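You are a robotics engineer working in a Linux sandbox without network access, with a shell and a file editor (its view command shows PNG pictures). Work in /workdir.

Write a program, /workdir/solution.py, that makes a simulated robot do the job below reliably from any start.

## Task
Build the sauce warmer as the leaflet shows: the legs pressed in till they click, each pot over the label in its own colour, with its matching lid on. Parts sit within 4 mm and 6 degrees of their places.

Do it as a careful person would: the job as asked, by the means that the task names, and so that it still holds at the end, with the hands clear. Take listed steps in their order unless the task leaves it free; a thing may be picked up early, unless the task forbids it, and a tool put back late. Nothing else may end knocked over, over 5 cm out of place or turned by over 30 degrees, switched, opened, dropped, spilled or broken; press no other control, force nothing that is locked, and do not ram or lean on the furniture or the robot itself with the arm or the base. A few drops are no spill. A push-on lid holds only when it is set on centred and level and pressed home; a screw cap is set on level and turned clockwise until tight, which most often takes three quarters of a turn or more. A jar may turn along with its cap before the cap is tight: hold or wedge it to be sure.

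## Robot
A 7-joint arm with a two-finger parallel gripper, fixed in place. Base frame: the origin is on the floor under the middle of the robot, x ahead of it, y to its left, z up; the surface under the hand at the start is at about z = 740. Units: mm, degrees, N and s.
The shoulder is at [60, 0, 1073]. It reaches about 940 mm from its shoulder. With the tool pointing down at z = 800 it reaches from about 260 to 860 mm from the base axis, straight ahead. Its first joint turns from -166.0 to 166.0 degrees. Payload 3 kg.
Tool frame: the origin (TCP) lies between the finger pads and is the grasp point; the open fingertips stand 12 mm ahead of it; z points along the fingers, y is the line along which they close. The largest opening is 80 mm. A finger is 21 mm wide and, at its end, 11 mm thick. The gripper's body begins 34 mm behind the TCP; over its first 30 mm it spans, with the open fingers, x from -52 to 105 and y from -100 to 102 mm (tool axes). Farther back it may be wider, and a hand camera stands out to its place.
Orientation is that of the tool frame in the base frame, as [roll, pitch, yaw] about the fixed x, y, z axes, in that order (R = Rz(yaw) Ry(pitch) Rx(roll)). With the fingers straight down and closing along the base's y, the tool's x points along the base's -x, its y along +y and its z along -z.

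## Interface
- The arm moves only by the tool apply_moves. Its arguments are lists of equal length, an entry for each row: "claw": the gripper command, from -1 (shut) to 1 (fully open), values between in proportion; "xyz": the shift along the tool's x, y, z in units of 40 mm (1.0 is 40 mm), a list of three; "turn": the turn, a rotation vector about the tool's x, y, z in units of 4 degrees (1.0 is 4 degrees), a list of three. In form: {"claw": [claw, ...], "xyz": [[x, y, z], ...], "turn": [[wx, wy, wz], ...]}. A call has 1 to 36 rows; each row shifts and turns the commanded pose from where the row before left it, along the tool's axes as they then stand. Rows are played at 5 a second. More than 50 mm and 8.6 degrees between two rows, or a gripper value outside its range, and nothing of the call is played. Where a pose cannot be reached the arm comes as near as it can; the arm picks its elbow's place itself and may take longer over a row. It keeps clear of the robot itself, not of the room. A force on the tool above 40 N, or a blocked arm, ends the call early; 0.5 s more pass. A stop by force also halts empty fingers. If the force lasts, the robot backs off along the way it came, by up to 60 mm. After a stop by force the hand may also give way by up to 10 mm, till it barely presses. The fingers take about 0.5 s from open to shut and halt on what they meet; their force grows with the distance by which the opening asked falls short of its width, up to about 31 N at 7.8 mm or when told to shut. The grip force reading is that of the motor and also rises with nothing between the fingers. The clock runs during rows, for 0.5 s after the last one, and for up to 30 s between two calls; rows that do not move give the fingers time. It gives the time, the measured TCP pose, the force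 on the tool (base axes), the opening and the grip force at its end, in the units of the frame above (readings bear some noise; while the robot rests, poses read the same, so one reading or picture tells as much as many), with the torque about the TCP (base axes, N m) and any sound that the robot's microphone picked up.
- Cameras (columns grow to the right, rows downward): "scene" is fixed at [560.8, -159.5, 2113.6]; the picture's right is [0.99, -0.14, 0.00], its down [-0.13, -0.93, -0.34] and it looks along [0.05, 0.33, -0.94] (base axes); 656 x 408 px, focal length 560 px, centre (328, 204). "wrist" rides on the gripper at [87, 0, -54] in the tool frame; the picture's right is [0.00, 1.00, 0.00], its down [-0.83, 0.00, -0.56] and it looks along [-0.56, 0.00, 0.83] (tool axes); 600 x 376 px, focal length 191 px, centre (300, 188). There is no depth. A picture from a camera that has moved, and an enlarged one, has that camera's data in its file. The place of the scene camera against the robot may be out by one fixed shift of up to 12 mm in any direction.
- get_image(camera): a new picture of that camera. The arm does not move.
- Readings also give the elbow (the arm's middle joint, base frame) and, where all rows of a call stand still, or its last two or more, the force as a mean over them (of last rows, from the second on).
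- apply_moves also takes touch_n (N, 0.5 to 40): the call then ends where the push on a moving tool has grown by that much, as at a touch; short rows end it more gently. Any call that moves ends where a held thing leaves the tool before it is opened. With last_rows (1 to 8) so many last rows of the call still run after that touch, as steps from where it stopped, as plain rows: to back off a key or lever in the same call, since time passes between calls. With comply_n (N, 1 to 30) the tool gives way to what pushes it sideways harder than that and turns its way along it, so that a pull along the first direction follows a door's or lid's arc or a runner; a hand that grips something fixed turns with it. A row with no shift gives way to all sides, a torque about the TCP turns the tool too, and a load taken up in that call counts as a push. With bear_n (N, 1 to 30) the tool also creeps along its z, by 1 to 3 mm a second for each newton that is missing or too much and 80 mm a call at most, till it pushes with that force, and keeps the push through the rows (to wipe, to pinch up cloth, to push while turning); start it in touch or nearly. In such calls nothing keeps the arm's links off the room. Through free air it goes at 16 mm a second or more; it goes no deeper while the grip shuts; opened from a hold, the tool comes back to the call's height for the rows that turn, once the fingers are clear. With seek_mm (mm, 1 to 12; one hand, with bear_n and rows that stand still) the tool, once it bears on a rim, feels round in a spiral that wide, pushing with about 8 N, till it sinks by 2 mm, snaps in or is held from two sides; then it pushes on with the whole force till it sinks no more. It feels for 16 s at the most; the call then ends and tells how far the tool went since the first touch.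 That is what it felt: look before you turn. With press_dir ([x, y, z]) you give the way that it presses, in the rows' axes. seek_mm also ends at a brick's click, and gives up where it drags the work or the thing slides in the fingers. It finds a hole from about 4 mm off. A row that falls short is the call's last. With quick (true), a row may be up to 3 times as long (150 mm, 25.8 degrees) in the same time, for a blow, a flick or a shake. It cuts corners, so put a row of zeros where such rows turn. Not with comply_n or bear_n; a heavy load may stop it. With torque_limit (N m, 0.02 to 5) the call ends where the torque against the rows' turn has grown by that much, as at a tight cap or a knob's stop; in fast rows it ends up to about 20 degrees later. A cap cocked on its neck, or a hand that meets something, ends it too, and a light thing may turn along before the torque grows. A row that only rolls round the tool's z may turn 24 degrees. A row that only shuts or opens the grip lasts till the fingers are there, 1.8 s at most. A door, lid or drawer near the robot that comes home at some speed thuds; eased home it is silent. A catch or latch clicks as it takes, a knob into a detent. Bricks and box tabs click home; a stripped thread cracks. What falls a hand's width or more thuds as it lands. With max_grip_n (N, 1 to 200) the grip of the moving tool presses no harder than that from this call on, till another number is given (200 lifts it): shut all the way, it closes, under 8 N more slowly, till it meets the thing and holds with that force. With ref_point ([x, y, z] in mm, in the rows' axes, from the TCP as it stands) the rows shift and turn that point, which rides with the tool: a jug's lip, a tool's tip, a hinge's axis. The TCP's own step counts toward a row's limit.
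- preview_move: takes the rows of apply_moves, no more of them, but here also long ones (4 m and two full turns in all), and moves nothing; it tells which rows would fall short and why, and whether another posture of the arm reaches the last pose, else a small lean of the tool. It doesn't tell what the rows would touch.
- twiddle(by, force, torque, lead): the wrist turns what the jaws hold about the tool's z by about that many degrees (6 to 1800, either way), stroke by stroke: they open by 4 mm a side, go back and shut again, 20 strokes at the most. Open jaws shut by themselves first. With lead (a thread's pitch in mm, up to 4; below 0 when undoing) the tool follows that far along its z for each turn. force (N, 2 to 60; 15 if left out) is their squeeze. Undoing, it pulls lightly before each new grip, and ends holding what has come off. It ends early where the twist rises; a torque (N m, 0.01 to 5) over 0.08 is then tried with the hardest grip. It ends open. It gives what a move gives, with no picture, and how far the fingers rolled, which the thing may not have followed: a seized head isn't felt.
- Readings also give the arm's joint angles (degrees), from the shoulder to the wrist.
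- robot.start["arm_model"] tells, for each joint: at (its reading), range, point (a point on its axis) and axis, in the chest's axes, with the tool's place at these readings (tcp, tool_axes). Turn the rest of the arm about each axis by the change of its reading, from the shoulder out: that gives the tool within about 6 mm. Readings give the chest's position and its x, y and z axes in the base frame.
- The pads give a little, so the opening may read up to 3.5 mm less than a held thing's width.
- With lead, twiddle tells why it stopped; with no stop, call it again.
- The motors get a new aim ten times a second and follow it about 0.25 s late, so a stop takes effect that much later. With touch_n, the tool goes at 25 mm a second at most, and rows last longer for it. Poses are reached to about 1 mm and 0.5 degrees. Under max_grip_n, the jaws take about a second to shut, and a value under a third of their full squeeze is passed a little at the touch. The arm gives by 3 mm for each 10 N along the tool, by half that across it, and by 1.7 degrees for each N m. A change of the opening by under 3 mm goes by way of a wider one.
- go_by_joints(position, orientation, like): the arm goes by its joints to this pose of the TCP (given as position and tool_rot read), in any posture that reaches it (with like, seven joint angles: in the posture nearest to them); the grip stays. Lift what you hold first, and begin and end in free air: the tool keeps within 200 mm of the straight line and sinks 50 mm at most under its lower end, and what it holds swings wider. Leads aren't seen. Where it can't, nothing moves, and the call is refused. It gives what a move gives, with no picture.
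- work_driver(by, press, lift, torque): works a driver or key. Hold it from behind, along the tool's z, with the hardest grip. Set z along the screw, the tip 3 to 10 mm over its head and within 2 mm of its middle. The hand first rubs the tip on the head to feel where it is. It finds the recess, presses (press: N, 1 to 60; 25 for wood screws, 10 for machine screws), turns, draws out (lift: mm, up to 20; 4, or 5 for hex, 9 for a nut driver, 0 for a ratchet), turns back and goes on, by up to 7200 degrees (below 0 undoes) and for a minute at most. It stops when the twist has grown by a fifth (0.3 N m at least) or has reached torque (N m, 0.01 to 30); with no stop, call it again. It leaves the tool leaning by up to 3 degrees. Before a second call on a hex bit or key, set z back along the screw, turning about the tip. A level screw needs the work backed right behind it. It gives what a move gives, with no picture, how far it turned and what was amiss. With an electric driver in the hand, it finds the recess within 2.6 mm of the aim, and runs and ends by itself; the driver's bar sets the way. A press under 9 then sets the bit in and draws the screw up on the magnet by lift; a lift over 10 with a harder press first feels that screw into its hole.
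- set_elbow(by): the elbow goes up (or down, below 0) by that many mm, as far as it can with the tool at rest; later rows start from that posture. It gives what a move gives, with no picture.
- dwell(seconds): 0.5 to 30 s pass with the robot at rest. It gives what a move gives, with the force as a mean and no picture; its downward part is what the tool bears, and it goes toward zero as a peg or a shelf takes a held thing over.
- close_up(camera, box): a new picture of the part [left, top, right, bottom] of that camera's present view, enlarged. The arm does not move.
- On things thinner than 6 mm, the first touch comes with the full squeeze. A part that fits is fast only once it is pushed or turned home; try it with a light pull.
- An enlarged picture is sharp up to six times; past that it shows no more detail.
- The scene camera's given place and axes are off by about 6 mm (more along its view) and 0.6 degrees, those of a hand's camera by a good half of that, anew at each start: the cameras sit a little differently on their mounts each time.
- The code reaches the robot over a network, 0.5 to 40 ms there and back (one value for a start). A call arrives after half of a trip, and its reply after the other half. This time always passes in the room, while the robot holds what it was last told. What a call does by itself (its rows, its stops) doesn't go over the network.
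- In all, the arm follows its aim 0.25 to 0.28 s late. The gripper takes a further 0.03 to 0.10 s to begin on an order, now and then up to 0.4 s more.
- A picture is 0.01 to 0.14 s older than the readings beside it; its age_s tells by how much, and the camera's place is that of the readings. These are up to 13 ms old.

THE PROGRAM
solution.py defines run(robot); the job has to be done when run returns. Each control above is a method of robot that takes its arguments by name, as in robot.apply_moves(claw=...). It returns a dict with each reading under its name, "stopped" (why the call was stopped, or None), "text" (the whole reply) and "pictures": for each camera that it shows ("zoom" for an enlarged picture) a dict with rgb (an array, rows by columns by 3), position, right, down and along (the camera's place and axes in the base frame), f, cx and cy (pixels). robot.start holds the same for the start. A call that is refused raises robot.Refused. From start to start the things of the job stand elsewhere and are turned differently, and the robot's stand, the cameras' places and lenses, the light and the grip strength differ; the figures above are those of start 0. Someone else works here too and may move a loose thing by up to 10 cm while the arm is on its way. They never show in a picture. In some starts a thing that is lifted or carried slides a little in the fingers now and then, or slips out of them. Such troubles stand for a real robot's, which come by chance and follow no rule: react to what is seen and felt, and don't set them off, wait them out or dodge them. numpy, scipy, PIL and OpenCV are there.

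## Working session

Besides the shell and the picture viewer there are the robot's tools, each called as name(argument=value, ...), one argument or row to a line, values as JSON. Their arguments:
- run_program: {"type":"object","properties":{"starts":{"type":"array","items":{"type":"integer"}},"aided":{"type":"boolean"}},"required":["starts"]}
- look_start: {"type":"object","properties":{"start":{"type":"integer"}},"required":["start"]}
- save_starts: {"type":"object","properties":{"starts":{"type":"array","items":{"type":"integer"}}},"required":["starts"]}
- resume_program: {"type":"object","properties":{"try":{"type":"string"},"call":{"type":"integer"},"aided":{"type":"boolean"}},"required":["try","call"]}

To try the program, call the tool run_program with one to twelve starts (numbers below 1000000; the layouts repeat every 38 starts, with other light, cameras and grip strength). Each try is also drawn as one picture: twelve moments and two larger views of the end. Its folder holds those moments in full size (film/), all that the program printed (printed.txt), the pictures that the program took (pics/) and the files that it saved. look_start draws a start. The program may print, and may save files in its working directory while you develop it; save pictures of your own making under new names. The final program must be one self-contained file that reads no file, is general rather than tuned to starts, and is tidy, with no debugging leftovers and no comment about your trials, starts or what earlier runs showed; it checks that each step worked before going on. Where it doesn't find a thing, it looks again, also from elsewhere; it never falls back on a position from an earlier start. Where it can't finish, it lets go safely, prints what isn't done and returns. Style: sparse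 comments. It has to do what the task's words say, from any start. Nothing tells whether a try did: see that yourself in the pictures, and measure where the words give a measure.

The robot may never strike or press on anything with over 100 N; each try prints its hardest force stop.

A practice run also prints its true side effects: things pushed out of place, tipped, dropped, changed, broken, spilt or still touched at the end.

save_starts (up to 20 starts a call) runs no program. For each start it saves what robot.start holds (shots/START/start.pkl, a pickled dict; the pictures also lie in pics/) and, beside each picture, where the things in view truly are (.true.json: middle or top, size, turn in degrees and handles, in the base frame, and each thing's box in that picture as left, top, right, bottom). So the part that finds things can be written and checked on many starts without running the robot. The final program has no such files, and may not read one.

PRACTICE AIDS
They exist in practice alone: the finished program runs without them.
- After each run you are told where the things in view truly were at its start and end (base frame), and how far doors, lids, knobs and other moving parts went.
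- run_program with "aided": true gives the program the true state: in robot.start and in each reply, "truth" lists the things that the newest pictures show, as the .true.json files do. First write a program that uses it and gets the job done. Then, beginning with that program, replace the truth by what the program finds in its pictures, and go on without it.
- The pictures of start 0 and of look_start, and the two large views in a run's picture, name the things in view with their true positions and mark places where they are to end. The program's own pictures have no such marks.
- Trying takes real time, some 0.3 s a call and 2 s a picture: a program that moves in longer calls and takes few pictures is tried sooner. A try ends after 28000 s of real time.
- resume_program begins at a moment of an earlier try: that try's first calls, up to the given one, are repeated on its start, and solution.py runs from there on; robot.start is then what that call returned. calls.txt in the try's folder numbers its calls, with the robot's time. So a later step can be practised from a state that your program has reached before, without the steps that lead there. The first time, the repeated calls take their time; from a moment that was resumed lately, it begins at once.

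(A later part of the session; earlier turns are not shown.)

```bash
cd /workdir && cat src/g_job.py
```

```text
# ---------------------------------------------------------------- the job

STEPS = [(kind, k) for kind, n in (("tealight", 3), ("leg", 4), ("plate", 1), ("pot", 3), ("lid", 3)) for k in range(n)]
ENTRY = {"tealight": 6, "leg": 14, "plate": 12, "pot": 38, "lid": 7}
HELD_OUTLINES = dict(OUTLINES, leg=np.vstack([LEG_TOP, circle(5.9, 0.3, side=1, n=48)]),
                     tealight=np.vstack([OUTLINES["tealight"], circle(18.5, 0.2, side=1)]))
HELD_DOUBTS = {"leg": (0, 0.6, 1.5, 0.4, 1.5, 0), "plate": (2, 2, 2, 1.5, 1.5, 0.8)}
FEELS = [(0, 0)] * 3 + [(r * np.cos(a), r * np.sin(a)) for r, n in ((1.3, 6), (2.5, 10)) for a in np.arange(n) * 2 * np.pi / n]
SLIDES = grid(range(0, 28, 3), (0,))
SWINGS = grid(range(-4, 25, 4), range(-30, 31, 5))
HOVER, AWKWARD = 32.0, 9.0


class Job(Scout):
    def __init__(self, robot):
        super().__init__(robot)
        self.grip = self.subject = None

    # ------------------------------------------------------------ handling

    def holding(self):
        return self.load is not None and abs(self.arm.gap - self.grip.width) < 3.5

    def feel_load(self):
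        if not self.holding():
            raise Setback(f"the {self.load.name} isn't held any more")

    def check_hold(self, guesses=SLIDES):
        """Measures how the load sits between the fingers; each guess is a slide and a swing in the grip."""
        arm, part = self.arm, self.load
        self.feel_load()
        guesses = guesses[guesses[:, 0] < (28 if part.kind == "leg" else 16)]
        outline, expected = HELD_OUTLINES[part.kind], arm.tool @ self.held
        pivot = inverse(self.held)[:3, 3] - (0, 0, 5)
        starts = [expected @ pose(*pivot) @ pitched(swing) @ pose(*-pivot) @ pose(z=-slide) for slide, swing in guesses]
        view = arm.look([apply(T, outline[:, :3]) for T in starts], 8, part.kind == "leg")
        if part.kind == "leg" and part.bound_for is not None:
            view.hide(apply(part.bound_for, circle(7.5, ENTRY["leg"], n=12)[:, :3]))
        spread = np.array(HELD_DOUBTS.get(part.kind, (0.5, 0.3, 1, 0, 1.5, 0)))
        fits = [fit_about(pivot, [view], outline, T, spread, 2.5, (2, 1.5, 1.2, 1, 1)) for T in starts]
        T, found = fits[np.argmax([f[1] for f in fits] - abs(guesses) @ (0.004, 0.002))]
        change = inverse(expected) @ T
        log('hold', part.name, found, change[:3, 3], Rotation.from_matrix(change[:3, :3]).as_rotvec(degrees=True))
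        held = inverse(arm.tool) @ T
        if found < 0.5:
            if part.kind == "leg" and not guesses[:, 1].any():
                self.check_hold(SWINGS)
            elif part.misses < 2:
                raise Setback(f"the {part.name} sits badly in the fingers")
        elif part.kind == "plate":
            self.held = held
        elif part.kind == "leg" or np.linalg.norm(change[:3, 3]) > 2.2 or lean_of(change) > 4:
            self.held = pose(held[0, 3], 0, held[2, 3]) @ pitched(np.degrees(np.arctan2(held[0, 2], held[2, 2])))

    def check_support(self, kind, k, slack):
        """Measures what the load is to be set on."""
        if kind == "lid":
            seen = self.pin_down(self.world.seated("pot")[k], 3, slack) is not None
        else:
            seen = self.check_warmer([self.arm.look()], slack)
        if not seen and self.load.misses < (1 if kind == "plate" else 2):
            raise Setback(f"the place for the {self.load.name} isn't where it was")

    def locate(self, part, search):
        off = self.pin_down(part, search)
        if off is None:
            raise Setback(f"the {part.name} isn't where it was")
        return off

    def reach_for(self, part, target, height):
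        """Plans a grip and goes to above it."""
        _, grip = plan_grip(part, target, self.world.solids(part))
        if grip is None:
            raise Setback(f"there is no room to grip the {part.name}")
        log('grip', part.name, _, 'tilt', np.degrees(np.arcsin(grip.tool[2, 0])), np.array(wrist_of(grip.tool)[1:]), grip.opening)
        self.arm.claw, self.grip = grip.opening / 40 - 1, grip
        self.travel(shifted(grip.tool, z=height))
        return grip

    def descend(self, part, goal, height, leeway):
        """Lowers the open fingers round a part, by touch; they may end up to leeway short."""
        arm = self.arm
        part.bad_grips += (goal,)
        arm.settle(shifted(goal, z=height), 0.9, 20)
        for _ in range(3):
            if arm.lower(arm.tool[2, 3] - goal[2, 3], 5, 5):
                if arm.tool[2, 3] > goal[2, 3] + leeway:
                    raise Setback(f"the fingers met something above the {part.name}")
                arm.rise(0.8)
                break
            if abs(arm.tool[2, 3] - goal[2, 3]) < (0.5 if part.kind == "tealight" else 1.5):
                break
        part.bad_grips = part.bad_grips[:-1]

    def pick(self, part, target):
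        arm, self.subject = self.arm, part
        if part.fallen and part.kind == "leg":
            return self.swing_up(part)
        search, height = 8, 130 if part.kind == "plate" else 70
        for _ in range(4):
            if part.fallen:
                self.turn_up(part)
                search = 16
            grip = self.reach_for(part, target, height)
            relative = inverse(part.T) @ grip.tool
            if self.locate(part, search) < 2.5 and not part.fallen:
                break
        else:
            raise Setback(f"the {part.name} doesn't stay put")
        self.descend(part, part.T @ relative, height - 25, max(13 - relative[2, 3], 1.5))
        if part.kind != "leg" and self.locate(part, 4) > 3.5:
            raise Setback(f"the {part.name} has moved")
        arm.open_to(0)
        log('at grip', (inverse(part.T @ relative) @ arm.tool)[:3, 3], 'gap', arm.gap)
        held = inverse(arm.tool) @ part.T
        if part.kind != "plate":
            held[:3, :3] = inverse(grip.local)[:3, :3]
        held[1, 3] = inverse(grip.local)[1, 3]
        self.lift(part, held)

    def lift(self, part, held):
        if not -3.5 < self.arm.gap - self.grip.width < 1.8:
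            part.bad_grips += (self.grip.tool,)
            raise Setback(f"the {part.name} wasn't gripped properly")
        self.load, self.held = part, held
        way = 48 * (self.arm.tool @ held)[:3, 2] if part.kind == "leg" else (0, 0, 35)
        self.arm.move([shifted(self.arm.aim, *way)], 12, 1)
        self.feel_load()

    def swing_up(self, leg):
        """Swings a fallen leg upright in a grip so light that it acts as a hinge, and keeps hold of it."""
        arm = self.arm
        grip = self.reach_for(leg, None, 70)
        self.descend(leg, grip.tool, 40, 2.5)
        arm.open_to(0, force=1)
        log('hinge', (inverse(grip.tool) @ arm.tool)[:3, 3], 'gap', arm.gap)
        if abs(arm.gap - grip.width) > 3 or arm.play(list(grip.swing[1:]) + [grip.swing[-1]] * 2):
            leg.bad_grips += (grip.tool,)
            raise Setback("the leg couldn't be stood up")
        T = pose(*arm.tool[:2, 3], leg.floor, np.degrees(np.arctan2(-arm.tool[0, 1], arm.tool[1, 1])))
        log('swung', arm.tool[:3, 3], 'gap', arm.gap)
        arm.open_to(0)
        leg.T = None
        self.lift(leg, inverse(arm.tool) @ T)
        self.check_hold(SWINGS)

    def turn_up(self, part):
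        """Carries a fallen part to a bare place and sets it upright there."""
        arm, spot = self.arm, self.free_spot(part)
        if spot is None:
            raise Setback(f"there is no room to turn the {part.name} up")
        grip = self.reach_for(part, None, 70)
        self.descend(part, grip.tool, 45, 2.5)
        arm.open_to(0)
        log('side grip', (inverse(grip.tool) @ arm.tool)[:3, 3], 'gap', arm.gap)
        self.lift(part, inverse(arm.tool) @ part.T)
        self.set_upright(spot)

    def set_upright(self, spot):
        arm = self.arm
        goal = plan_upturn(self.load, self.held, self.grip.width + 14, spot, self.world.solids(self.load))
        if goal is None:
            raise Setback(f"there is no room to set the {self.load.name} down")
        self.travel(shifted(goal, z=40))
        arm.move([shifted(goal, z=12)], 10, 1)
        arm.lower(16, 4, 2)
        log('turned up', lean_of(arm.tool @ self.held), (arm.tool - goal)[:3, 3], spot[:3, 3])
        self.let_go(spot, None)

    def bring(self, target, height):
        """Carries the load to above a place; returns the turn about the vertical that it is to have there."""
        part = self.load
        for spare in (0, 3):
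            place = shifted(target, z=spare)
            cost, tool = best_pose(place, inverse(self.held), turns_of(part.kind), self.grip.width + 10,
                                   self.world.solids(part), wrist_of(self.arm.tool)[2])
            if np.isfinite(cost):
                self.travel(shifted(tool, z=height - spare))
                return inverse(place) @ tool @ self.held
        raise Setback(f"there is no room to set the {part.name} down")

    def hover(self, place, height, guesses=SLIDES):
        """Holds the load above a place, and measures its hold until that agrees."""
        for _ in range(3):
            before = self.held
            self.arm.move([shifted(place @ inverse(before), z=height)], 10, 1)
            self.check_hold(guesses)
            if np.linalg.norm((self.held - before)[:3, 3]) < 4:
                break

    def let_go(self, T, seat):
        part = self.load
        self.arm.open_to(self.grip.width + 14)
        part.T, part.seat, self.load = T, seat, None
        self.arm.rise(130 if part.kind == "plate" else 70, 15, 2)

    def set_in(self, goal):
        """Lowers the load by touch and presses it; returns whether it went home. A leg has to click."""
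        arm, kind, clicks = self.arm, self.load.kind, self.arm.clicks
        touched = arm.lower(arm.aim[2, 3] - goal[2, 3] + 9, 6, 2.5)
        log('set', self.load.name, touched, (arm.tool - goal)[:3, 3], arm.clicks > clicks)
        self.feel_load()
        home = touched and arm.tool[2, 3] - goal[2, 3] < 2.5
        if kind == "lid" and home or kind == "leg" and touched and arm.clicks == clicks:
            arm.lower(20, 12, 1.5)
            log('pressed', self.load.name, (arm.tool - goal)[:3, 3], arm.clicks > clicks)
        return arm.clicks > clicks if kind == "leg" else home

    def centre(self, goal):
        """Eases the load back within the play that its seat leaves."""
        arm = self.arm
        if apart(arm.tool, goal) > 1.0:
            arm.play(path(arm.aim, shifted(arm.aim, *(goal - arm.tool)[:2, 3], 0.5), 1.0), touch_n=4)
            log('centred', self.load.name, (arm.tool - goal)[:3, 3])

    def insert(self, k):
        """Sets the load into its seat, feeling round for it if it lands on the rim."""
        arm, world, part = self.arm, self.world, self.load
        kind, entry = part.kind, ENTRY[part.kind]
        part.bound_for = world.seat(kind, k)
        turn = self.bring(world.seat(kind, k), entry + HOVER)
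        for n, offset in enumerate(FEELS):
            if n in (0, 2, 9) or kind == "leg":
                self.hover(world.seat(kind, k) @ turn, entry + HOVER, SWINGS if kind == "leg" and n % 5 == 3 else SLIDES)
                self.check_support(kind, k, 1.0 * (n == 0))
            goal = world.seat(kind, k) @ turn @ inverse(self.held)
            arm.settle(shifted(goal, *offset, entry + 4))
            log('above', n, (arm.tool - goal)[:3, 3])
            if self.set_in(goal):
                break
            early = arm.tool[2, 3] - goal[2, 3] - entry
            arm.rise(max(4 - early, entry + 4 if kind == "leg" else 4), 6)
            if kind == "leg" and early > 2:
                self.held = self.held @ pose(z=-early)
        else:
            raise Setback(f"the {part.name} doesn't go in")
        if kind != "leg":
            self.centre(shifted(goal, *offset))
        self.let_go(world.seat(kind, k) @ turn, None)
        if min(self.locate(part, 4), apart(part.T, world.seat(kind, k, measured=False))) > 3.2 or part.fallen:
            raise Setback(f"the {part.name} doesn't sit in its place")
        part.seat, self.blanks = k, []

    def put_down(self, spot):
        """Sets the load on a bare place, or a leg into the rack."""
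        arm, is_leg = self.arm, self.load.kind == "leg"
        height = HOVER + (18 if is_leg else 4)
        turn = self.bring(spot, height)
        for offset in FEELS[2:9] if is_leg else FEELS[:1]:
            self.hover(spot @ turn, height)
            goal = spot @ turn @ inverse(self.held)
            arm.settle(shifted(goal, *offset, 22))
            if arm.lower(34, 5, 2.5) and arm.tool[2, 3] < goal[2, 3] + 13:
                return self.let_go(spot @ pose(*(inverse(spot) @ arm.tool @ self.held)[:2, 3]), None)
            arm.rise(20)
        raise Setback(f"the {self.load.name} found no footing")

    # ------------------------------------------------------------ making room

    def free_spot(self, part):
        """The nearest bare place from which the part is easy to take, even beside the finished warmer."""
        world, chart = self.world, self.chart
        solids = world.solids(part, finished=True)
        spots = chart.xy[::7, ::7][chart.response([("wood", TABLE, annulus(0, 50), 1.0)], 0)[::7, ::7] > 0.85]
        spots = np.vstack([spots] + [apply(tray, grid((-60, 0, 60), (-100, -50, 0, 50, 100), (0,)))[:, :2] for tray in world.trays])
        room = np.min([distance(np.insert(spots, 2, TABLE, 1), thing) for thing in solids], 0)
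        reach = np.linalg.norm(spots - SHOULDER[:2], axis=1)
        cost = np.linalg.norm(spots - part.T[:2, 3], axis=1) + 6 * np.maximum(90 - room, 0) + 3 * np.maximum(abs(reach - 500) - 150, 0)
        for xy in spots[room > 42][np.argsort(cost[room > 42])][:25]:
            spot = pose(*xy, world.floor(pose(*xy)))
            if plan_grip(Part(part.kind, "", spot), None, solids)[0] < 2 and plan_grip(part, spot, world.solids(part))[1]:
                return spot
        return None

    def set_aside(self, part):
        spot = self.free_spot(part)
        log('aside', part.name, part.T[:2, 3], None if spot is None else spot[:3, 3])
        if spot is not None:
            self.pick(part, spot)
            self.put_down(spot)

    def clear_round_warmer(self):
        """Moves the pots and lids that the finished warmer would leave no room to take."""
        world = self.world
        for part in world.loose("pot", "lid"):
            later = plan_grip(part, None, world.solids(part, finished=True))[0]
            if later > 4 and plan_grip(part, None, world.solids(part))[0] < later - 2.5:
                self.set_aside(part)

    def make_room(self, part, cost):
        """Moves the part to a handier place, or the neighbour that is in the way, if that helps."""
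        world = self.world
        options = [(plan_grip(part, None, world.solids(part))[0], part)] if part.kind in SMALL else []
        for other in world.loose(*SMALL):
            if other is not part and apart(other.T, part.T) < 220:
                taking = plan_grip(other, None, world.solids(other))[0]
                options.append((max(taking, plan_grip(part, None, world.solids(part, other))[0]) + 1, other))
        easier, chosen = min(options, key=lambda o: o[0], default=(np.inf, None))
        if easier < cost - 3:
            self.set_aside(chosen)

    # ------------------------------------------------------------ the leaflet's steps

    def remaining(self):
        return [(kind, k) for kind, k in STEPS if k not in self.world.seated(kind)]

    def colour_for(self, kind, k):
        return self.world.labels[k] if kind in ("pot", "lid") else ""

    def choose(self, kind, k):
        world = self.world
        parts = [p for p in world.loose(kind) if p.colour == self.colour_for(kind, k)]
        if not parts:
            raise Setback(f"no {Part(kind, self.colour_for(kind, k)).name} was found")
        options = [(plan_grip(p, world.seat(kind, k), world.solids(p))[0], p) for p in parts]
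        astray = [(cost, p) for cost, p in options if cost < AWKWARD and (p.fallen or world.floor(p.T) > TRAY_FLOOR)]
        return min(astray or options, key=lambda o: o[0])

    def do_step(self, kind, k):
        if kind in ("leg", "plate") and k == 0:
            self.clear_round_warmer()
        cost, part = self.choose(kind, k)
        for _ in range(2):
            if cost > AWKWARD:
                self.make_room(part, cost)
                cost, part = self.choose(kind, k)
        self.pick(part, self.world.seat(kind, k))
        self.insert(k)

    def inspect(self):
        """Checks the finished warmer from several sides."""
        world = self.world
        views = self.look_round(world.seat("lid", 1), PART_LOOKS, grid((-135, 135), (-45, 45), (0,)), 12)
        if not self.check_warmer(views):
            raise Setback("the warmer isn't where it was")
        for k, lid in world.seated("lid").items():
            seat = world.seat("lid", k, measured=False)
            T, found = fit_about((0, 0, 10), views, OUTLINES["lid"], seat, np.array([3, 3, 1.5, 2, 2, 0]), 4)
            log('inspect', lid.name, found, (T - seat)[:3, 3], lean_of(T))
            if found < 0.35 or apart(T, seat) > 5 or T[2, 3] > seat[2, 3] + 3.5 or lean_of(T) > 6:
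                self.subject, lid.seat = lid, None
                raise Setback(f"the {lid.name} doesn't sit in its place")

    # ------------------------------------------------------------ getting over setbacks

    def resting_place(self, part):
        if part.kind in SMALL:
            spot = self.free_spot(part)
            return pose(*part.T[:2, 3], self.world.floor(part.T)) if spot is None else spot
        if part.T is not None:
            return part.T
        places = [self.world.rack @ pose(x, 0, -18) for x in RACK_PLACES]
        return max(places, key=lambda T: min((apart(T, leg.T) for leg in self.world.loose("leg")), default=0))

    def free_hand(self):
        """Sets down what is still held, and lifts the open hand clear."""
        arm = self.arm
        arm.play([arm.aim])
        for _ in range(2):
            if self.holding():
                with suppress(Setback):
                    arm.unwind()
                    arm.rise(40, 12)
                    lying = self.load.kind in SMALL and self.load.fallen
                    (self.set_upright if lying else self.put_down)(self.resting_place(self.load))
        if self.holding():
            arm.lower(400, 5, 5)
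        self.load = None
        if self.grip is not None:
            arm.open_to(max(self.grip.opening, arm.gap))
        arm.play(path(arm.aim, shifted(arm.aim, z=max(950 - arm.aim[2, 3], 20)), 18))
        arm.claw = 1.0

    def build(self):
        for _ in range(14):
            try:
                self.survey()
                while self.remaining():
                    self.do_step(*self.remaining()[0])
                self.inspect()
                with suppress(Setback):
                    self.arm.rise(80)
                return True
            except Setback as setback:
                print("Setback:", setback)
                log("SETBACK", setback)
                self.free_hand()
                part, self.subject = self.subject, None
                if part is not None and part.seat is None:
                    part.T, part.misses = None, part.misses + 1
        return False


def run(robot):
    job = Job(robot)
    if job.build():
        print("Done.")
    else:
        missing = [f"{Part(kind, job.colour_for(kind, k)).name} {k + 1}" for kind, k in job.remaining()]
        print("Not done:", ", ".join(missing) or "the last check")
```

```bash
cd /workdir && cat src/f_scout.py
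```

```text
# ---------------------------------------------------------------- finding things

SWEEPS = ([(35, 440, 0), (0, 440, 0), (-35, 440, 0), (-25, 650, 0), (0, 650, 0), (25, 650, 0)],
          [(48, 560, 80), (12, 540, 80), (-18, 540, -70), (-48, 560, -70)])
WARMER_LOOKS = ((0, 258, 0), (-85, 168, 0), (0, 128, 0), (90, 168, 0), (175, 178, 0), (175, 138, 20))
PART_LOOKS = ((-75, 125, 0), (0, 125, 0), (75, 125, 0))
SMALL = ("tealight", "pot", "lid")


def log(*a):
    pass


class Scout:
    """Keeps the picture of the world up to date."""

    def __init__(self, robot):
        self.arm, self.world = Arm(robot), World()
        scene = robot.start["pictures"]["scene"]
        position, along = np.array(scene["position"]), np.array(scene["along"])
        self.middle = position + along * (TABLE - position[2]) / along[2]
        self.chart = self.first_views = self.load = self.held = None
        self.blanks = []

    def travel(self, goal, rest=2):
        load = None if self.load is None else self.load.beads(self.held)
        berths = [post(p.T, 75, p.solids()[-1][6]) for p in self.world.loose(*SMALL) if p is not self.load]
        solids = np.vstack([self.world.solids(self.load)] + berths)
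        self.arm.lift_elbow()
        self.arm.move(route(self.arm.aim, goal, self.arm.gap, solids, load, self.world.table), 35, rest)

    def survey(self):
        """Finds everything, or finds it again; looks from other places too if something is missing."""
        world, views = self.world, []
        self.arm.unwind()
        for sweep in SWEEPS:
            for offset, radius, turn in sweep:
                yaw = azimuth(self.middle) + offset
                self.travel(hand_pose(apply(pose(*SHOULDER[:2], 1090, yaw), (radius, 0, 0)), yaw + turn))
                views.append(self.arm.look())
            if self.first_views is None:
                self.first_views = list(views)
                self.arm.eye.balance(views, self.middle)
            if world.base is None:
                self.find_base(views)
            elif not self.check_warmer(self.nearest(views, world.base)):
                self.follow_warmer(views)
            if world.base is not None:
                covered = world.covered() if world.seated("plate") else []
                self.chart = Chart([v.without(covered) for v in views], world.base[:2, 3], 660, 3)
                self.find_table()
                self.find_trays(views)
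                self.find_parts(views)
                if all(part.T is not None for part in world.parts):
                    return
        if world.base is None:
            raise Setback("the base wasn't found")

    def find_base(self, views):
        world, chart = self.world, Chart(views, self.middle, 640, 5)
        base, score = chart.find(BASE_TEMPLATE, np.arange(0, 360, 8))
        log('base', score)
        if score < 0.4:
            return
        behind = chart.beyond([pose(*SHOULDER)], apart(base, pose(*SHOULDER))) & ~chart.beyond([base], 450)
        leaflet, score = chart.find(LEAFLET_TEMPLATE, azimuth(base[:3, 3]) + np.arange(-160, -19, 4), behind)
        log('leaflet', score, leaflet[:2, 3], yaw_of(leaflet))
        world.leaflet = leaflet if score > 0.8 else None
        world.base = shifted(base, z=BASE_TOP)
        self.calibrate(self.look_round_warmer())

    def follow_warmer(self, views):
        """Finds the warmer again after it has been moved."""
        world, before = self.world, self.world.base
        template = BASE_TEMPLATE + (RAISED_PLATE_TEMPLATE if world.seated("plate") else [])
        base, score = Chart(views, before[:2, 3], 320, 4).find(template, yaw_of(before) + np.arange(-40, 41, 5))
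        log('follow', score, (base - before)[:2, 3], wrap(yaw_of(base) - yaw_of(before)))
        if score > 0.3:
            world.move_warmer(shifted(base, z=BASE_TOP) @ inverse(before))
            if not self.check_warmer(self.look_round_warmer(), 0.0, 10):
                world.move_warmer(before @ inverse(world.base))

    def look_round(self, place, looks, points, margin):
        """Close pictures of a place from several sides."""
        views, facing, solids = [], azimuth(place[:3, 3]), self.world.solids()
        for turn, height, tilt in looks:
            for lift, pull in sorted(grid(*[(0, 30, 60, 100, 150)] * 2), key=sum):
                T = hand_pose(apply(pose(*place[:3, 3], facing), (-pull, 0, height + lift)), facing + turn, tilt)
                if strain(T) < 3 and clearance(T[None], 80, solids)[0] > 25:
                    self.travel(T)
                    views.append(self.arm.look(apply(place, points), margin))
                    break
        return views

    def look_round_warmer(self):
        return self.look_round(self.world.base, WARMER_LOOKS, grid((-145, 145), (-64, 64), (0,)), 8)

    def calibrate(self, views):
        """Measures the base and the camera's seat together, and reads the labels."""
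        world = self.world
        world.base, found = fit(views, base_outline(), world.base, LEVEL, widths=(8, 7, 6, 5, 4, 3, 2, 1.5, 1, 1), calibrate=True)
        log('calibrated', found, self.arm.eye.mount, world.base[:3, 3], yaw_of(world.base))
        if found < 0.6:
            world.base, self.arm.eye.mount = None, np.zeros(6)
            return
        labels = [apply(world.base, np.pad(patch(34, 6, k * PITCH, LABEL_ROW), ((0, 0), (0, 1)))) for k in (-1, 0, 1)]
        shares = {c: [sum(v.share(c, points) or 0 for v in views) for points in labels] for c in COLOURS}
        world.labels = max(permutations(COLOURS), key=lambda order: sum(shares[c][k] for k, c in enumerate(order)))
        log(world.labels)

    def find_table(self):
        top = cv2.erode((self.chart.layer("wood+green", TABLE) > 0.7).astype(np.uint8), np.ones((9, 9), np.uint8)) > 0
        self.world.table = cv2.convexHull(np.vstack([self.chart.xy[top], self.world.covered()[0][:, :2]]).astype(np.float32))

    def find_trays(self, views):
        world, chart = self.world, Chart(views, self.world.base[:2, 3], 660, 4)
        world.trays = []
        for _ in range(2):
            tray, score = chart.find(TRAY_TEMPLATE, np.arange(0, 180, 6), chart.beyond(world.trays, 230))
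            log('tray', score, tray[:2, 3], yaw_of(tray))
            if score > 0.4:
                world.trays.append(tray)
        plate = world.every("plate")[0]
        if plate.seat is not None or plate.misses:
            return
        if not self.confirm(plate, views):
            T, score = chart.find(plate_template(TABLE + 21), np.arange(0, 180, 6))
            plate.T = shifted(T, z=TABLE + 16)
            log('plate', score)
            if score < 0.4 or not self.confirm(plate, views):
                plate.T = None
        if plate.T is not None:
            rack, score = Chart(views, plate.T[:2, 3], 260, 2).find(RACK_TEMPLATE, yaw_of(plate.T) + np.arange(-6, 7, 3))
            rack, _ = fit(self.nearest(views, rack, 3), RACK_OUTLINE, shifted(rack, z=TABLE + 26), LEVEL, 7)
            log('rack', score, _, (inverse(plate.T) @ rack)[:2, 3])
            if score > 0.4:
                world.rack = rack

    def find_parts(self, views):
        world = self.world
        for part in world.loose(*SMALL):
            if part.fallen or not self.confirm(part, views):
                part.T = None
        for part in world.lost(*SMALL):
            if part.misses < 2:
                part.T = self.seek(part, views)
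        spare = self.find_legs(views)
        world.wary = True   # a lost part may be lying on the warmer
        for part in world.lost(*KINDS):
            self.hunt(part, views)
        world.wary = False
        if len(views) > len(SWEEPS[0]):
            for part in world.lost(*SMALL):
                part.T = self.seek(part, views)
            for leg, T in zip(world.lost("leg"), spare):
                leg.T = T
        for pot in world.seated("pot").values():
            bare = all(lid.T is not None and apart(lid.T, pot.T) > 55 for lid in world.every("lid"))
            if bare and not self.confirm(pot, views):
                pot.T = pot.seat = None

    def find_legs(self, views):
        """Finds the legs that stand in the rack; returns its other places, the likeliest first."""
        world = self.world
        if world.rack is None:
            return []
        places = [world.rack @ pose(x, 0, -18) for x in RACK_PLACES]
        fits = sorted((max(fit(self.nearest(views, T, 3), OUTLINES["leg"], T, *how)[1] for how in ((STANDING / 5,), (LEANING, 1.5))), k)
                      for k, T in enumerate(places))
        log('legs', np.array(fits).ravel())
        for leg in world.every("leg"):
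            if leg.seat is None:
                leg.T = places[fits.pop()[1]] if fits[-1][0] > 0.5 else None
        return [places[k] for _, k in fits[::-1]]

    @staticmethod
    def nearest(views, T, n=2):
        views = [v for v in views if v.sees(v.project(T[None, None, :3, 3])).all()]
        return sorted(views, key=lambda v: apart(v.camera(), T))[:n]

    def confirm(self, part, views):
        if part.T is None:
            return False
        T, found = fit(self.nearest(views, part.T), OUTLINES[part.kind], part.T, LEVEL if part.kind == "plate" else STANDING, 4)
        log('confirm', part.name, found, T[:3, 3], (T - part.T)[:2, 3])
        if found > 0.5:
            part.T = T
        return found > 0.5

    def seek(self, part, views):
        taken = [p.T for p in self.world.parts if p.T is not None]
        best = (0.2, None)
        for _ in range(3):
            T, score = self.chart.find(part_template(part.kind, part.colour, TABLE + 2), allowed=self.chart.beyond(taken, 35))
            taken.append(T)
            if score > 0.3:
                T, found = fit(self.nearest(views, T), OUTLINES[part.kind], shifted(T, z=self.world.floor(T)), STANDING, 4)
                log('   candidate', part.name, score, found, T[:3, 3])
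                best = max(best, (score * found * (found > 0.5), T), key=lambda b: b[0])
        log('seek', part.name, best[0], None if best[1] is None else best[1][:3, 3])
        return best[1]

    def suspects(self, part, views):
        """The likeliest places for a part that has fallen, by colour and by what has changed."""
        world, places = self.world, list(self.blanks)
        for view, earlier in zip(views, self.first_views):
            view.compare(earlier)
        known = [p.hull(p.T) for p in world.parts if p.T is not None and p.kind != "plate"]
        views = [v.without(known) for v in views[:len(self.first_views)]]
        beside = Chart([v.without([] if part.kind == "plate" else world.covered()) for v in views], world.base[:2, 3], 660, 3)
        upon = Chart([v.without(world.holes()) for v in views], world.base[:2, 3], 180, 3)
        levels = [(beside, TABLE + 2), (upon, world.floor(shifted(world.base, z=100)))]
        if part.kind == "plate":
            levels = [(beside, z) for z in (TABLE + 4, BASE_TOP, BASE_TOP + 40)]
        yaws = (0.0,) if part.kind in SMALL else np.arange(0, 180, 8)
        for _ in range(3):
            finds = [(*chart.find(fallen_template(part.kind, part.colour, z), yaws,
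                                  chart.beyond(places, 55) & (chart is beside or world.on_base(chart.xy, 20))), z)
                     for chart, z in levels]
            T, score, z = max(finds, key=lambda f: f[1])
            log('suspect', part.name, score, T[:2, 3], z)
            if score < (0.6 if part.kind == "plate" else 0.35):
                self.blanks = []
                break
            places.append(T)
            yield shifted(T, z=z)
        if part.bound_for is not None:
            yield part.bound_for

    def fit_fallen(self, part, place, views):
        """Tries each way that the part could rest at this place; returns the best pose and the trust in it."""
        spec, world, middle = KINDS[part.kind], self.world, (0, 0, KINDS[part.kind].middle)
        if part.kind == "plate":
            T = search_widely(views, OUTLINES["plate"], np.r_[place[:2, 3], TABLE + 55], (40, 40, 50, 35, 25, 90))
            T, found = fit(views, OUTLINES["plate"], T, np.array(spec.doubt), 5)
            log('hunt', part.name, found, T[:3, 3], lean_of(T), yaw_of(T))
            return T, found - 0.1
        views = [v.vivid() for v in views]
        rests = [(0, spec.middle, 0)] + [(lean, height, yaw) for lean, height in spec.rests
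                                         for yaw in range(0, 360, 24 if part.kind in SMALL else 180)]
        others = [p.T for p in world.parts if p.T is not None and p.kind in SMALL]

        def fitted(T, z, search):
            T, found = fit_about(middle, views, ALL_ROUND[part.kind], T, np.array(spec.doubt), search)
            centre = pose(*apply(T, middle))
            if lean_of(T) > 35 and any(apart(centre, other) < 15 for other in others):
                return 0.0, T, z
            return found - 0.01 * max(abs(centre[2, 3] - z) - 6, 0), T, z

        floor, level, places = world.floor(place), place[2, 3], [place]
        if part.kind == "leg":
            places.append(search_widely(views, rectangle(48, 6, 0, spacing=1.2), place[:3, 3] + (0, 0, 9), (35, 35, 3, 0, 6, 90)))
        fits = [fitted(pose(*T[:2, 3], z + height, yaw_of(T) + yaw) @ pitched(lean) @ pose(z=-spec.middle), z + height, 13)
                for T in places for z in [floor] + [level] * int(abs(level - floor) > 5) for lean, height, yaw in rests]
        found, T, _ = max((fitted(T, z, 4) for _, T, z in sorted(fits, key=lambda f: -f[0])[:3]), key=lambda f: f[0])
        log('hunt', part.name, found, apply(T, middle), lean_of(T), heading(T))
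        return T, found

    def hunt(self, part, views):
        """Looks closely at each likely place for the part, which may be standing, leaning or lying."""
        best = 0.48
        for place in self.suspects(part, views):
            self.blanks.append(place)
            close = self.look_round(place, PART_LOOKS, [(0, 0, 20)], 150 if part.kind == "plate" else 65)
            T, found = self.fit_fallen(part, place, close)
            if found > best:
                best, part.T, part.floor = found, T, self.world.floor(T)
                self.blanks.pop()
            if found > 0.6:
                break

    def load_hull(self):
        return [] if self.load is None else [self.load.hull(self.arm.tool @ self.held)]

    def pin_down(self, part, search=8, slack=0.0):
        """Measures a part from just above it; returns how far it was from where it was thought to be, or None."""
        outline = OUTLINES[part.kind]
        view = self.arm.look(apply(part.T, outline[:, :3]), search + 4).without(self.load_hull())
        T, found = fit([view], outline, part.T, LEVEL if part.kind == "plate" else STANDING, search)
        if part.kind == "leg" and found < 0.6:
            T, found = max((T, found), fit([view], outline, part.T, LEANING, 1.5), key=lambda f: f[1])
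        log('pin', part.name, found, T[:3, 3], (T - part.T)[:2, 3], yaw_of(T))
        if found < 0.4:
            return None
        off = apart(T, part.T)
        if off > slack:
            part.T = T
        if part.kind == "tealight" and part.misses and not view.shows_wick(T):
            part.T = T @ pose(z=16) @ pitched(180)
            part.floor = self.world.floor(T)
        return off

    def check_warmer(self, views, slack=1.0, search=4):
        """Measures the warmer by its uppermost flat part and follows it if it has moved by more than slack."""
        world = self.world
        plate = world.seated("plate").get(0)
        hulls = [p.hull(p.T) for kind in (("pot", "lid") if plate else ("leg",)) for p in world.seated(kind).values()]
        hulls += self.load_hull()
        if plate:
            before, outline = plate.T, plate_outline(pins=False)
        else:
            before = world.base
            outline = base_outline([k for k in range(4) if k not in world.seated("leg")],
                                   [k for k in range(3) if k not in world.seated("tealight")])
        T, found = fit([v.without(hulls) for v in views], outline, before, LEVEL * (1, 1, 1, 1, 1, 0.3), search)
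        log('warmer', found, (T - before)[:2, 3], wrap(yaw_of(T) - yaw_of(before)))
        if found > 0.45 and max(apart(T @ pose(x), before @ pose(x)) for x in (-110, 110)) > slack:
            world.move_warmer(T @ inverse(before))
        return found > 0.45
```

```bash
cd /workdir && cat src/d_planner.py
```

```text
# ---------------------------------------------------------------- clearance and reach
# A solid is a row: x, y, yaw, half length, half width, rounding, height of its top, slope of its lean towards y.

def solid(T, half_x, half_y, top, x=0.0, y=0.0, rounding=0.0, lean=0.0):
    return (*apply(T, (x, y, 0))[:2], yaw_of(T), half_x, half_y, rounding, top, lean)


def post(T, radius, top, x=0.0, y=0.0):
    return solid(T, 0, 0, top, x, y, radius)


def distance(points, solid):
    """From points to a solid's side, seen from above."""
    x, y, yaw, half_x, half_y, rounding, _, lean = solid
    c, s, dx, dy = np.cos(np.radians(yaw)), np.sin(np.radians(yaw)), points[..., 0] - x, points[..., 1] - y
    along = abs(c * dx + s * dy) - half_x
    across = (abs(c * dy - s * dx - lean * (points[..., 2] - TABLE)) - half_y) / np.hypot(1, lean)
    return np.hypot(np.maximum(along, 0), np.maximum(across, 0)) + np.minimum(np.maximum(along, across), 0) - rounding


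def beads(points, radius):
    return np.column_stack([points, np.full(len(points), radius)])


def shell(xs, ys, zs, radius):
    """Beads lining a box from the inside."""
    p = grid(*(np.linspace(a + radius, b - radius, int(np.ceil((b - a - 2 * radius) / (1.5 * radius))) + 1)
               for a, b in (xs, ys, zs)))
    return beads(p[((p == p.min(0)) | (p == p.max(0))).any(1)], radius)


HAND = np.vstack([
    shell((-35, 38), (-100, 102), (-52, -34), 8), shell((-52, 50), (-100, 102), (-90, -42), 14),
    shell((-52, 50), (-100, 102), (-130, -80), 22), shell((78, 114), (-16, 16), (-85, -49), 7),
    beads(np.linspace((30, 0, -97), (90, 0, -72), 5), 15), beads([(0, 0, -150), (0, 0, -175)], 46),
    beads([(0, 0, -220)], 54)])
FOREARM = np.array([(0, 0, 58), (80, 0, 55), (80, 80, 45), (45, 160, 55), (0, 240, 62)])
SIGHT = beads(np.linspace((80, 0, -50), (30, 0, -14), 5), 8)
FINGER = np.vstack([shell((-10.5, 10.5), (0, 11), (-8, 12), 2), shell((-10.5, 10.5), (2, 19), (-21, -8), 4),
                    shell((-10.5, 10.5), (6, 27), (-34, -21), 4), shell((-9, 9), (20, 62), (-34, -23), 5.5)])


def fingers(gap):
    finger = FINGER + (0, gap / 2, 0, 0)
    return np.vstack([finger, finger * (1, -1, 1, 1)])


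def wrist_of(T):
    """For one pose or many: the wrist's centre, its distance from the shoulder, the last joint's angle."""
    x, y, z, p = np.moveaxis(T[..., :3, :], -1, 0)
    out = p - 207 * z - SHOULDER
    out = unit(out - (out * z).sum(-1, keepdims=True) * z)
    centre = p - 207 * z - 88 * out
    roll = np.degrees(np.arctan2((out * y).sum(-1), -(out * x).sum(-1)))
    return centre, np.linalg.norm(centre - SHOULDER, axis=-1), wrap(roll, -225.0)


def forearm_to(centre):
    """The forearm's direction with the elbow up."""
    stretch, line = np.linalg.norm(centre - SHOULDER, axis=-1, keepdims=True), unit(centre - SHOULDER)
    dip = np.arccos(np.minimum((stretch ** 2 + 393 ** 2 - 327 ** 2) / (2 * 393 * stretch), 1)) + 0.21
    return line * np.cos(dip) - unit((0, 0, 1) - line[..., 2:] * line) * np.sin(dip)


def bends_of(T):
    """How far the hand is bent down from the forearm, and how far sideways."""
    centre, z = wrist_of(T)[0], T[..., :3, 2]
    forearm, side = forearm_to(centre), unit(np.cross((0, 0, 1), centre - SHOULDER))
    down = np.arctan2((np.cross(forearm, z) * side).sum(-1), (forearm * z).sum(-1))
    return np.degrees(down), np.degrees(np.arcsin(abs((z * side).sum(-1))))


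def forearm_beads(poses):
    """Wrist and forearm with the elbow up, fanned out round the tool's axis because the arm picks its own elbow."""
    z, p = poses[:, :3, 2], poses[:, :3, 3]
    side = axle = unit(np.cross((0, 0, 1), p - SHOULDER))
    for _ in range(4):
        forearm = forearm_to(p - 207 * z - 88 * np.cross(z, axle))
        axle = np.cross(z, forearm)
        axle = unit(axle * np.sign((axle * side).sum(1, keepdims=True)) + 0.03 * side)
    points = []
    for fan in np.radians((-25, 0, 25)):
        turned = axle * np.cos(fan) + np.cross(z, axle) * np.sin(fan)
        centre = p - 207 * z - 88 * np.cross(z, turned)
        points += [centre + across * turned - back * forearm for across, back, _ in FOREARM]
    return np.stack(points, 1), np.tile(FOREARM[:, 2], 3)


def strain(T):
    """0 for an easy pose, growing towards the arm's limits, infinite beyond them."""
    (_, stretch, roll), (down, sideways) = wrist_of(T), bends_of(T)
    radius = np.linalg.norm(T[..., :2, 3] - SHOULDER[:2], axis=-1)
    twisted = np.degrees(np.arctan2(sideways, down + 10))
    reached = (stretch > 230) & (stretch < 714) & (abs(roll + 45) < 151) & (radius > 235) & (down > -22)
    cost = 2.5 * ramp(stretch, 690, 714) + ramp(abs(roll + 45), 120, 150) + 3 * ramp(twisted, 40, 120)
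    return np.where(reached, cost, np.inf)


def clearance(poses, gap, solids, load=None):
    """Room between the solids and the hand with its load at each pose. Heights, being surer, count threefold."""
    body = np.vstack([HAND, fingers(gap)] + ([] if load is None else [load]))
    points, radii = forearm_beads(poses)
    points = np.hstack([body[:, :3] @ poses[:, :3, :3].transpose(0, 2, 1) + poses[:, None, :3, 3], points])
    radii = np.r_[body[:, 3], radii]
    low = points[..., 2] - radii
    room, lowest = np.minimum(low[:, :len(HAND)].min(1) - TRAY_FLOOR - 3, 30.0), low.min(0)
    middle = points.mean(0)
    reach = radii + 30 + 1.2 * np.linalg.norm(points - middle, axis=-1).max(0)
    for thing in solids:
        near = (lowest < thing[6] + 10) & (distance(middle, thing) < reach)
        if near.any():
            level = distance(points[:, near], thing) - radii[near]
            room = np.minimum(room, np.maximum(level, 3 * (low[:, near] - thing[6])).min(1))
    return room


def crowding(room):
    return np.where(room < -1.0, np.inf, 12 * np.exp(-np.maximum(room, -1) / 3.0))


def between(A, B, share):
    """A pose on the way from A to B that turns the hand the way its last joint allows."""
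    def split(T):
        yaw = np.degrees(np.arctan2(-T[0, 1], T[1, 1]))
        rest = Rotation.from_matrix((inverse(hand_pose((0, 0, 0), yaw)) @ T)[:3, :3]).as_rotvec(degrees=True)
        roll = wrist_of(T)[2]
        near = azimuth(A[:3, 3]) + wrap(azimuth(T[:3, 3]) - azimuth(A[:3, 3])) - roll
        return np.r_[T[:3, 3], near + wrap(yaw - near), rest]

    v = split(A) * (1 - share) + split(B) * share
    return hand_pose(v[:3], v[3]) @ twist(np.r_[0, 0, 0, v[4:]])


def path(A, B, step):
    turn = sum(turn_between(between(A, B, k / 4), between(A, B, (k + 1) / 4)) for k in range(4))
    n = int(max(np.linalg.norm(A[:3, 3] - B[:3, 3]) / step, turn / 8)) + 1
    return [between(A, B, (k + 1) / n) for k in range(n)]


def turn_between(A, B):
    return np.degrees(np.arccos(np.clip((np.trace(A[:3, :3].T @ B[:3, :3]) - 1) / 2, -1, 1)))


def route(A, B, gap, solids, load=None, table=None):
    """Poses along a clear way from A to B, straight or bowed to one side. A load is carried low, and off the table's edge."""
    line = np.array([A] + path(A, B, 30))
    if load is not None:
        line[:, 2, 3] = min(A[2, 3], B[2, 3])
    side = unit(np.cross((0, 0, 1), B[:3, 3] - A[:3, 3]))
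    swell = abs(np.sin(np.linspace(0, np.pi, len(line))))[:, None] ** 0.7
    steps = abs(np.subtract.outer(*[np.arange(len(line))] * 2))
    best = (np.inf, [shifted(T, z=max(1060 - T[2, 3], 0)) for T in (A, B)])
    for bow in (0, 50, -50, 100, -100, 170, -170):
        if 0.2 * abs(bow) >= best[0]:
            break
        poses, needed = line.copy(), np.full(len(line), np.inf)
        poses[:, :3, 3] += bow * swell * side
        for lift in (0, 10, 20, 35, 50, 70, 90, 115, 145, 180, 230, 290):
            blocked = np.flatnonzero(np.isinf(needed))
            if len(blocked):
                raised = shifted(poses[blocked], z=lift)
                needed[blocked[(clearance(raised, gap, solids, load) > 15) & (bends_of(raised)[0] > -5)]] = lift
        if np.isfinite(needed).all():
            lifts = (needed - 45 * np.maximum(steps - 1, 0)).max(1)
            poses[:, 2, 3] += lifts
            for end, T in ((0, A), (-1, B)):
                poses[:, 2, 3] = np.maximum(poses[:, 2, 3], T[2, 3] - 45 * np.maximum(steps[end] - 1, 0))
            stretch, cost = wrist_of(poses)[1], lifts.mean() + 0.2 * abs(bow)
            if load is not None:
                cost += 1.5 * np.mean([max(110 - cv2.pointPolygonTest(table, T[:2, 3].tolist(), True), 0) for T in poses])
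            if stretch.max() < 715 and stretch.min() > 220:
                best = min(best, (cost, list(poses)), key=lambda b: b[0])
    return best[1] + [B]


# ---------------------------------------------------------------- parts and grips

@dataclass(frozen=True)
class Kind:
    tiers: tuple        # radius and top of each section
    tips: tuple         # heights on the part at which the fingertips may stand, best first
    width: float
    openings: tuple
    middle: float
    rests: tuple        # lean and height of the middle for each way that it can lie
    doubt: tuple        # how loosely such a pose is known
    girths: tuple       # heights at which it can be gripped when it has fallen, and its width there


KINDS = {
    "tealight": Kind(((18.5, 16),), (8.5, 11.0), 36.4, (52, 45), 8, ((30, 16), (90, 18.5)), (4, 4, 4, 6, 6, 0), ((8, 36.4),)),
    "leg": Kind(((6, 104),), (66,), 11.3, (28,), 52, ((90, 6), (85, 10), (95, 10), (80, 15), (100, 15)), (0.7, 3, 5, 2, 1, 0),
                ((88, 12), (76, 12))),
    "plate": Kind((), (-10, 1), 29.8, (44,), 2.5, (), (5, 5, 6, 4, 3, 3), ()),
    "pot": Kind(((29, 50),), (39.5,), 56.6, (76, 68), 25, ((20, 31), (54, 16), (82, 27), (165, 31)), (4, 4, 4, 6, 6, 0),
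                ((40, 57), (18, 49))),
    "lid": Kind(((27, 12), (8, 30)), (14.5,), 14.7, (34,), 15, ((25, 20), (136, 15), (170, 16)), (4, 4, 4, 6, 6, 0), ((8.5, 53),)),
}


@dataclass(eq=False)
class Part:
    kind: str
    colour: str
    T: np.ndarray = None
    seat: int = None
    bound_for: np.ndarray = None
    floor: float = TABLE
    misses: int = 0
    bad_grips: tuple = ()

    @property
    def name(self):
        return f"{self.colour} {self.kind}".strip()

    @property
    def fallen(self):
        return lean_of(self.T) > 35 and self.kind != "plate"

    def solids(self):
        if self.kind == "plate":
            return [solid(self.T, 135, 45, apply(self.T, grid((-135, 135), (-45, 45), (5,)))[:, 2].max())]
        along, slope = pose(*self.T[:3, 3], heading(self.T)), np.hypot(*self.T[:2, 2])
        return [solid(along, top * slope / 2, 0, self.T[2, 3] + max(top * self.T[2, 2], 0) + r * slope, top * slope / 2, 0, r)
                for r, top in KINDS[self.kind].tiers]

    def hull(self, T):
        if self.kind == "plate":
            return apply(T, grid((-137, 137), (-47, 47), (-2, 7)))
        return apply(T, np.vstack([circle(r + 2, z, n=12)[:, :3] for r, top in KINDS[self.kind].tiers for z in (0, top)]))

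    def beads(self, held):
        if self.kind == "plate":
            body = shell((-138, 138), (-48, 48), (-8, 12), 10)
        else:
            r, slide = KINDS[self.kind].tiers[0][0], 22 if self.kind == "leg" else 8
            body = shell((-r, r), (-r, r), (-slide, 12 - slide), 6) * (0.85, 0.85, 1, 1)
        return np.column_stack([apply(held, body[:, :3]), body[:, 3]])


@dataclass(eq=False)
class Grip:
    local: np.ndarray   # the tool in the part's frame
    width: float
    opening: float
    cost: float
    tool: np.ndarray = None
    swing: np.ndarray = None


def tip_drop(tilt):
    return 12 * np.cos(np.radians(tilt)) + 10.5 * abs(np.sin(np.radians(tilt)))


def grips_for(kind):
    spec = KINDS[kind]
    for tilt in (0, 8, 15, 22, 30, 37, 44, -8, -15, -22, -30):
        drop = tip_drop(tilt)
        cost = abs(tilt) / (12 if tilt > 0 else 6) * (2 if kind in ("leg", "plate") else 1)
        if kind == "plate":
            for side, yaw, (i, tip) in product((-1, 1), (0, 180), enumerate(spec.tips)):
                yield Grip(hand_pose((side * PITCH / 2, 0, tip + drop), yaw + 90, tilt), 29.8, 44, cost + 12 * i)
                yield Grip(hand_pose((0, side * 35.5, tip + drop), yaw, tilt), 18.7, 34, cost + 12 * i + 3)
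            continue
        for i, tip in enumerate(spec.tips):
            for j, opening in enumerate(spec.openings):
                yield Grip(hand_pose((0, 0, tip + drop), 0, tilt), spec.width, opening, cost + i * (2 + abs(tilt) / 8) + j)


def turns_of(kind, turning=True):
    if kind == "plate":
        return (0, 180) if turning else (0,)
    return np.arange(0, 360, 5.0)


def likeness(poses, failed):
    return sum(8.0 * ((abs(poses - T) * (1, 1, 1, 0.02)).max((-1, -2)) < 0.3) for T in failed)


def best_pose(place, local, turns, gap, solids, roll=0.0, extra=None, avoid=()):
    """Cheapest tool pose that has local at place, of these turns about the vertical, and its cost."""
    poses = np.array([place @ pose(yaw=turn) @ local for turn in turns])
    cost = strain(poses) + abs(wrist_of(poses)[2] - roll) / 150
    cost += likeness(poses, avoid)
    reached = np.isfinite(cost)
    if reached.any():
        cost[reached] += crowding(clearance(poses[reached], gap, solids, extra))
    return cost.min(), poses[cost.argmin()]


def plan_swing(leg, solids):
    """Best path for a hand that stands a fallen leg up about the lower edge of its foot."""
    lean, way, best = lean_of(leg.T), heading(leg.T), (np.inf, None)
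    edge = apply(pose(*leg.T[:3, 3], way) @ pitched(lean), (6, 0, 0))
    for (n, (height, width)), tilt, flip in product(enumerate(KINDS["leg"].girths), (0, 15, -15, 30, -30), (0, 180)):
        swing = []
        for share in np.linspace(0, 1, 19):
            frame = pose(*edge[:2], edge[2] + share * (leg.floor - edge[2]), way) @ pitched(lean * (1 - share))
            hinge = apply(frame, (-6, 0, height - 4 * share))
            swing.append(pose(*hinge + (0, 0, tip_drop(tilt) - 5), way) @ pitched(tilt) @ hand_pose((0, 0, 0), flip))
        swing = np.array(swing)
        cost = 2 * n + abs(tilt) / 8 + strain(swing).max() + likeness(swing[0], leg.bad_grips)
        if cost < best[0]:
            cost += crowding(min(clearance(swing[:1], width + 12, solids)[0], clearance(swing, width, solids).min()))
            best = min(best, (cost, Grip(None, width, width + 12, cost, swing[0], swing)), key=lambda o: o[0])
    return best


def plan_side_grip(part, solids):
    """Best grip across a fallen part, leaning so that the hand can turn the part as far upright as may be."""
    lean, best = lean_of(part.T), (np.inf, None)
    askew = np.arange(0, 360, 20) if lean > 172 else (0, -14, 14)
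    for (height, width), off, tilt, flip in product(KINDS[part.kind].girths, askew, (-30, -15, 0, 15, 22, 30, 45), (0, 180)):
        tool = pose(*apply(part.T, (0, 0, height)), heading(part.T) + off) @ pitched(tilt) @ hand_pose((0, 0, 0), flip)
        under_palm = -apply(inverse(tool), part.hull(part.T))[:, 2].min() - 34
        back = max(under_palm, (part.floor + 2 + tip_drop(tilt) - tool[2, 3]) / -tool[2, 2], 0)
        tool = tool @ pose(z=-back)
        cost = max(lean - tilt - (55 if flip else 25), 0) / 15 + abs(tilt) / 60 + back / 10 + 3 * (lean < 172 and off != 0)
        cost += strain(tool) + likeness(tool, part.bad_grips)
        for opening in (width + 18, width + 10) if back < 10 and cost < best[0] else ():
            total = cost + (opening < width + 12) + crowding(clearance(tool[None], opening, solids, fingers(width))[0])
            best = min(best, (total, Grip(None, width, opening, total, tool)), key=lambda o: o[0])
    return best


def plan_upturn(part, held, gap, spot, solids):
    """The hand's pose that sets a fallen part on the spot as nearly upright as there is room for."""
    upright = np.degrees(np.arctan2(held[0, 2], -held[2, 2]))
    for tilt, drop in product(np.linspace(np.clip(upright, -60, 60), 0, 11), (0, 6)):
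        local = hand_pose((0, 0, 0), 0, tilt)
        x, y, _ = -apply(local @ held, (0, 0, KINDS[part.kind].middle))
        z = max(drop - part.hull(local @ held)[:, 2].min(), tip_drop(tilt) + 1)
        cost, tool = best_pose(spot, shifted(local, x, y, z), turns_of(part.kind), gap, solids)
        if cost < 6:
            break
    return tool if np.isfinite(cost) else None


def plan_grip(part, seat, solids):
    """Best grip that can both take the part where it lies and, if seat is given, put it there."""
    if part.fallen:
        return (plan_swing if part.kind == "leg" else plan_side_grip)(part, solids)
    best = (np.inf, None)
    for grip in sorted(grips_for(part.kind), key=lambda g: g.cost):
        if grip.cost >= best[0]:
            break
        cost, grip.tool = best_pose(part.T, grip.local, turns_of(part.kind, False), grip.opening, solids,
                                    extra=np.vstack([SIGHT, fingers(grip.width)]), avoid=part.bad_grips)
        if seat is not None and cost + grip.cost < best[0]:
            cost += best_pose(seat, grip.local, turns_of(part.kind), grip.width + 10, solids, wrist_of(grip.tool)[2])[0]
        best = min(best, (cost + grip.cost, grip), key=lambda o: o[0])
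    return best


class World:
    def __init__(self):
        self.base = self.rack = self.leaflet = self.table = None
        self.trays, self.labels, self.wary = [], COLOURS, False
        self.parts = [Part(kind, "") for kind in ["plate"] + ["leg"] * 4 + ["tealight"] * 3]
        self.parts += [Part(kind, colour) for kind in ("lid", "pot") for colour in COLOURS]

    def every(self, kind, colour=None):
        return [p for p in self.parts if p.kind == kind and colour in (None, p.colour)]

    def seated(self, kind):
        return {p.seat: p for p in self.every(kind) if p.seat is not None}

    def on_base(self, xy, margin=0):
        return (abs((xy - self.base[:2, 3]) @ self.base[:2, :2]) < np.add((145, 63.5), margin)).all(-1)

    def covered(self):
        """Hulls of the base and the seated plate."""
        return [apply(self.base, grid((-147, 147), (-66, 66), (-22, 1)))] + [p.hull(p.T) for p in self.seated("plate").values()]

    def holes(self):
        """Hulls of the holes in the seated plate."""
        return [apply(p.T, circle(26, 5, k * PITCH)[:, :3]) for p in self.seated("plate").values() for k in (-1, 0, 1)]

    def floor(self, T):
        """Height of what lies under a place."""
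        if self.on_base(T[:2, 3]):
            return BASE_TOP + (PLATE_SEAT + 5) * (bool(self.seated("plate")) and T[2, 3] > BASE_TOP + 50)
        inside = any((abs((inverse(tray) @ T)[:2, 3]) < (116, 156)).all() for tray in self.trays)
        return TRAY_FLOOR if inside else TABLE

    def seat(self, kind, k, measured=True):
        x = (k - 1) * PITCH
        if kind == "leg":
            return self.base @ pose(CORNERS[k][0], CORNERS[k][1] + ROW, LEG_SEAT)
        if kind == "plate":
            return self.base @ pose(0, ROW, PLATE_SEAT)
        place = self.base @ pose(x, ROW, {"tealight": WELL_SEAT, "pot": POT_SEAT, "lid": LID_SEAT}[kind])
        if measured and kind == "pot" and self.seated("plate"):
            holes = [self.seated("plate")[0].T @ pose(s * x) for s in (-1, 1)]
            place[:2, 3] = (place + min(holes, key=lambda hole: apart(hole, place)))[:2, 3] / 2
        if measured and kind == "lid" and k in self.seated("pot"):
            place[:2, 3] = (place + self.seated("pot")[k].T)[:2, 3] / 2
        return place

    def loose(self, *kinds):
        return [p for p in self.parts if p.kind in kinds and p.seat is None and p.T is not None]

    def lost(self, *kinds):
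        return [p for p in self.parts if p.kind in kinds and p.T is None]

    def move_warmer(self, change):
        self.base = change @ self.base
        for part in self.parts:
            if part.seat is not None:
                part.T = change @ part.T

    def solids(self, *without, finished=False):
        found = []
        if self.base is not None:
            found.append(solid(self.base, 145, 63.5, BASE_TOP))
        if self.rack is not None:
            found.append(solid(self.rack, 110, 13, self.rack[2, 3]))
        if self.leaflet is not None:
            found += [solid(self.leaflet, 212, 60, TABLE + 270, y=57, lean=0.5), solid(self.leaflet, 1500, 50, 2000, y=245)]
        for tray in self.trays:
            found += [solid(tray, 3, 160, TRAY_RIM, x=s * 117.5) for s in (-1, 1)]
            found += [solid(tray, 120, 3, TRAY_RIM, y=s * 157.5) for s in (-1, 1)]
        for part in self.parts:
            if part not in without and part.T is not None:
                found += part.solids()
        if self.wary:
            found.append(solid(self.base, 150, 70, BASE_TOP + 150))
        if finished:
            found.append(solid(self.base, 135, 45, BASE_TOP + 90, y=ROW))
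            found += [s for k in range(3) for kind in ("pot", "lid") for s in Part(kind, "", self.seat(kind, k, False)).solids()]
        return np.array(found).reshape(-1, 8)
```

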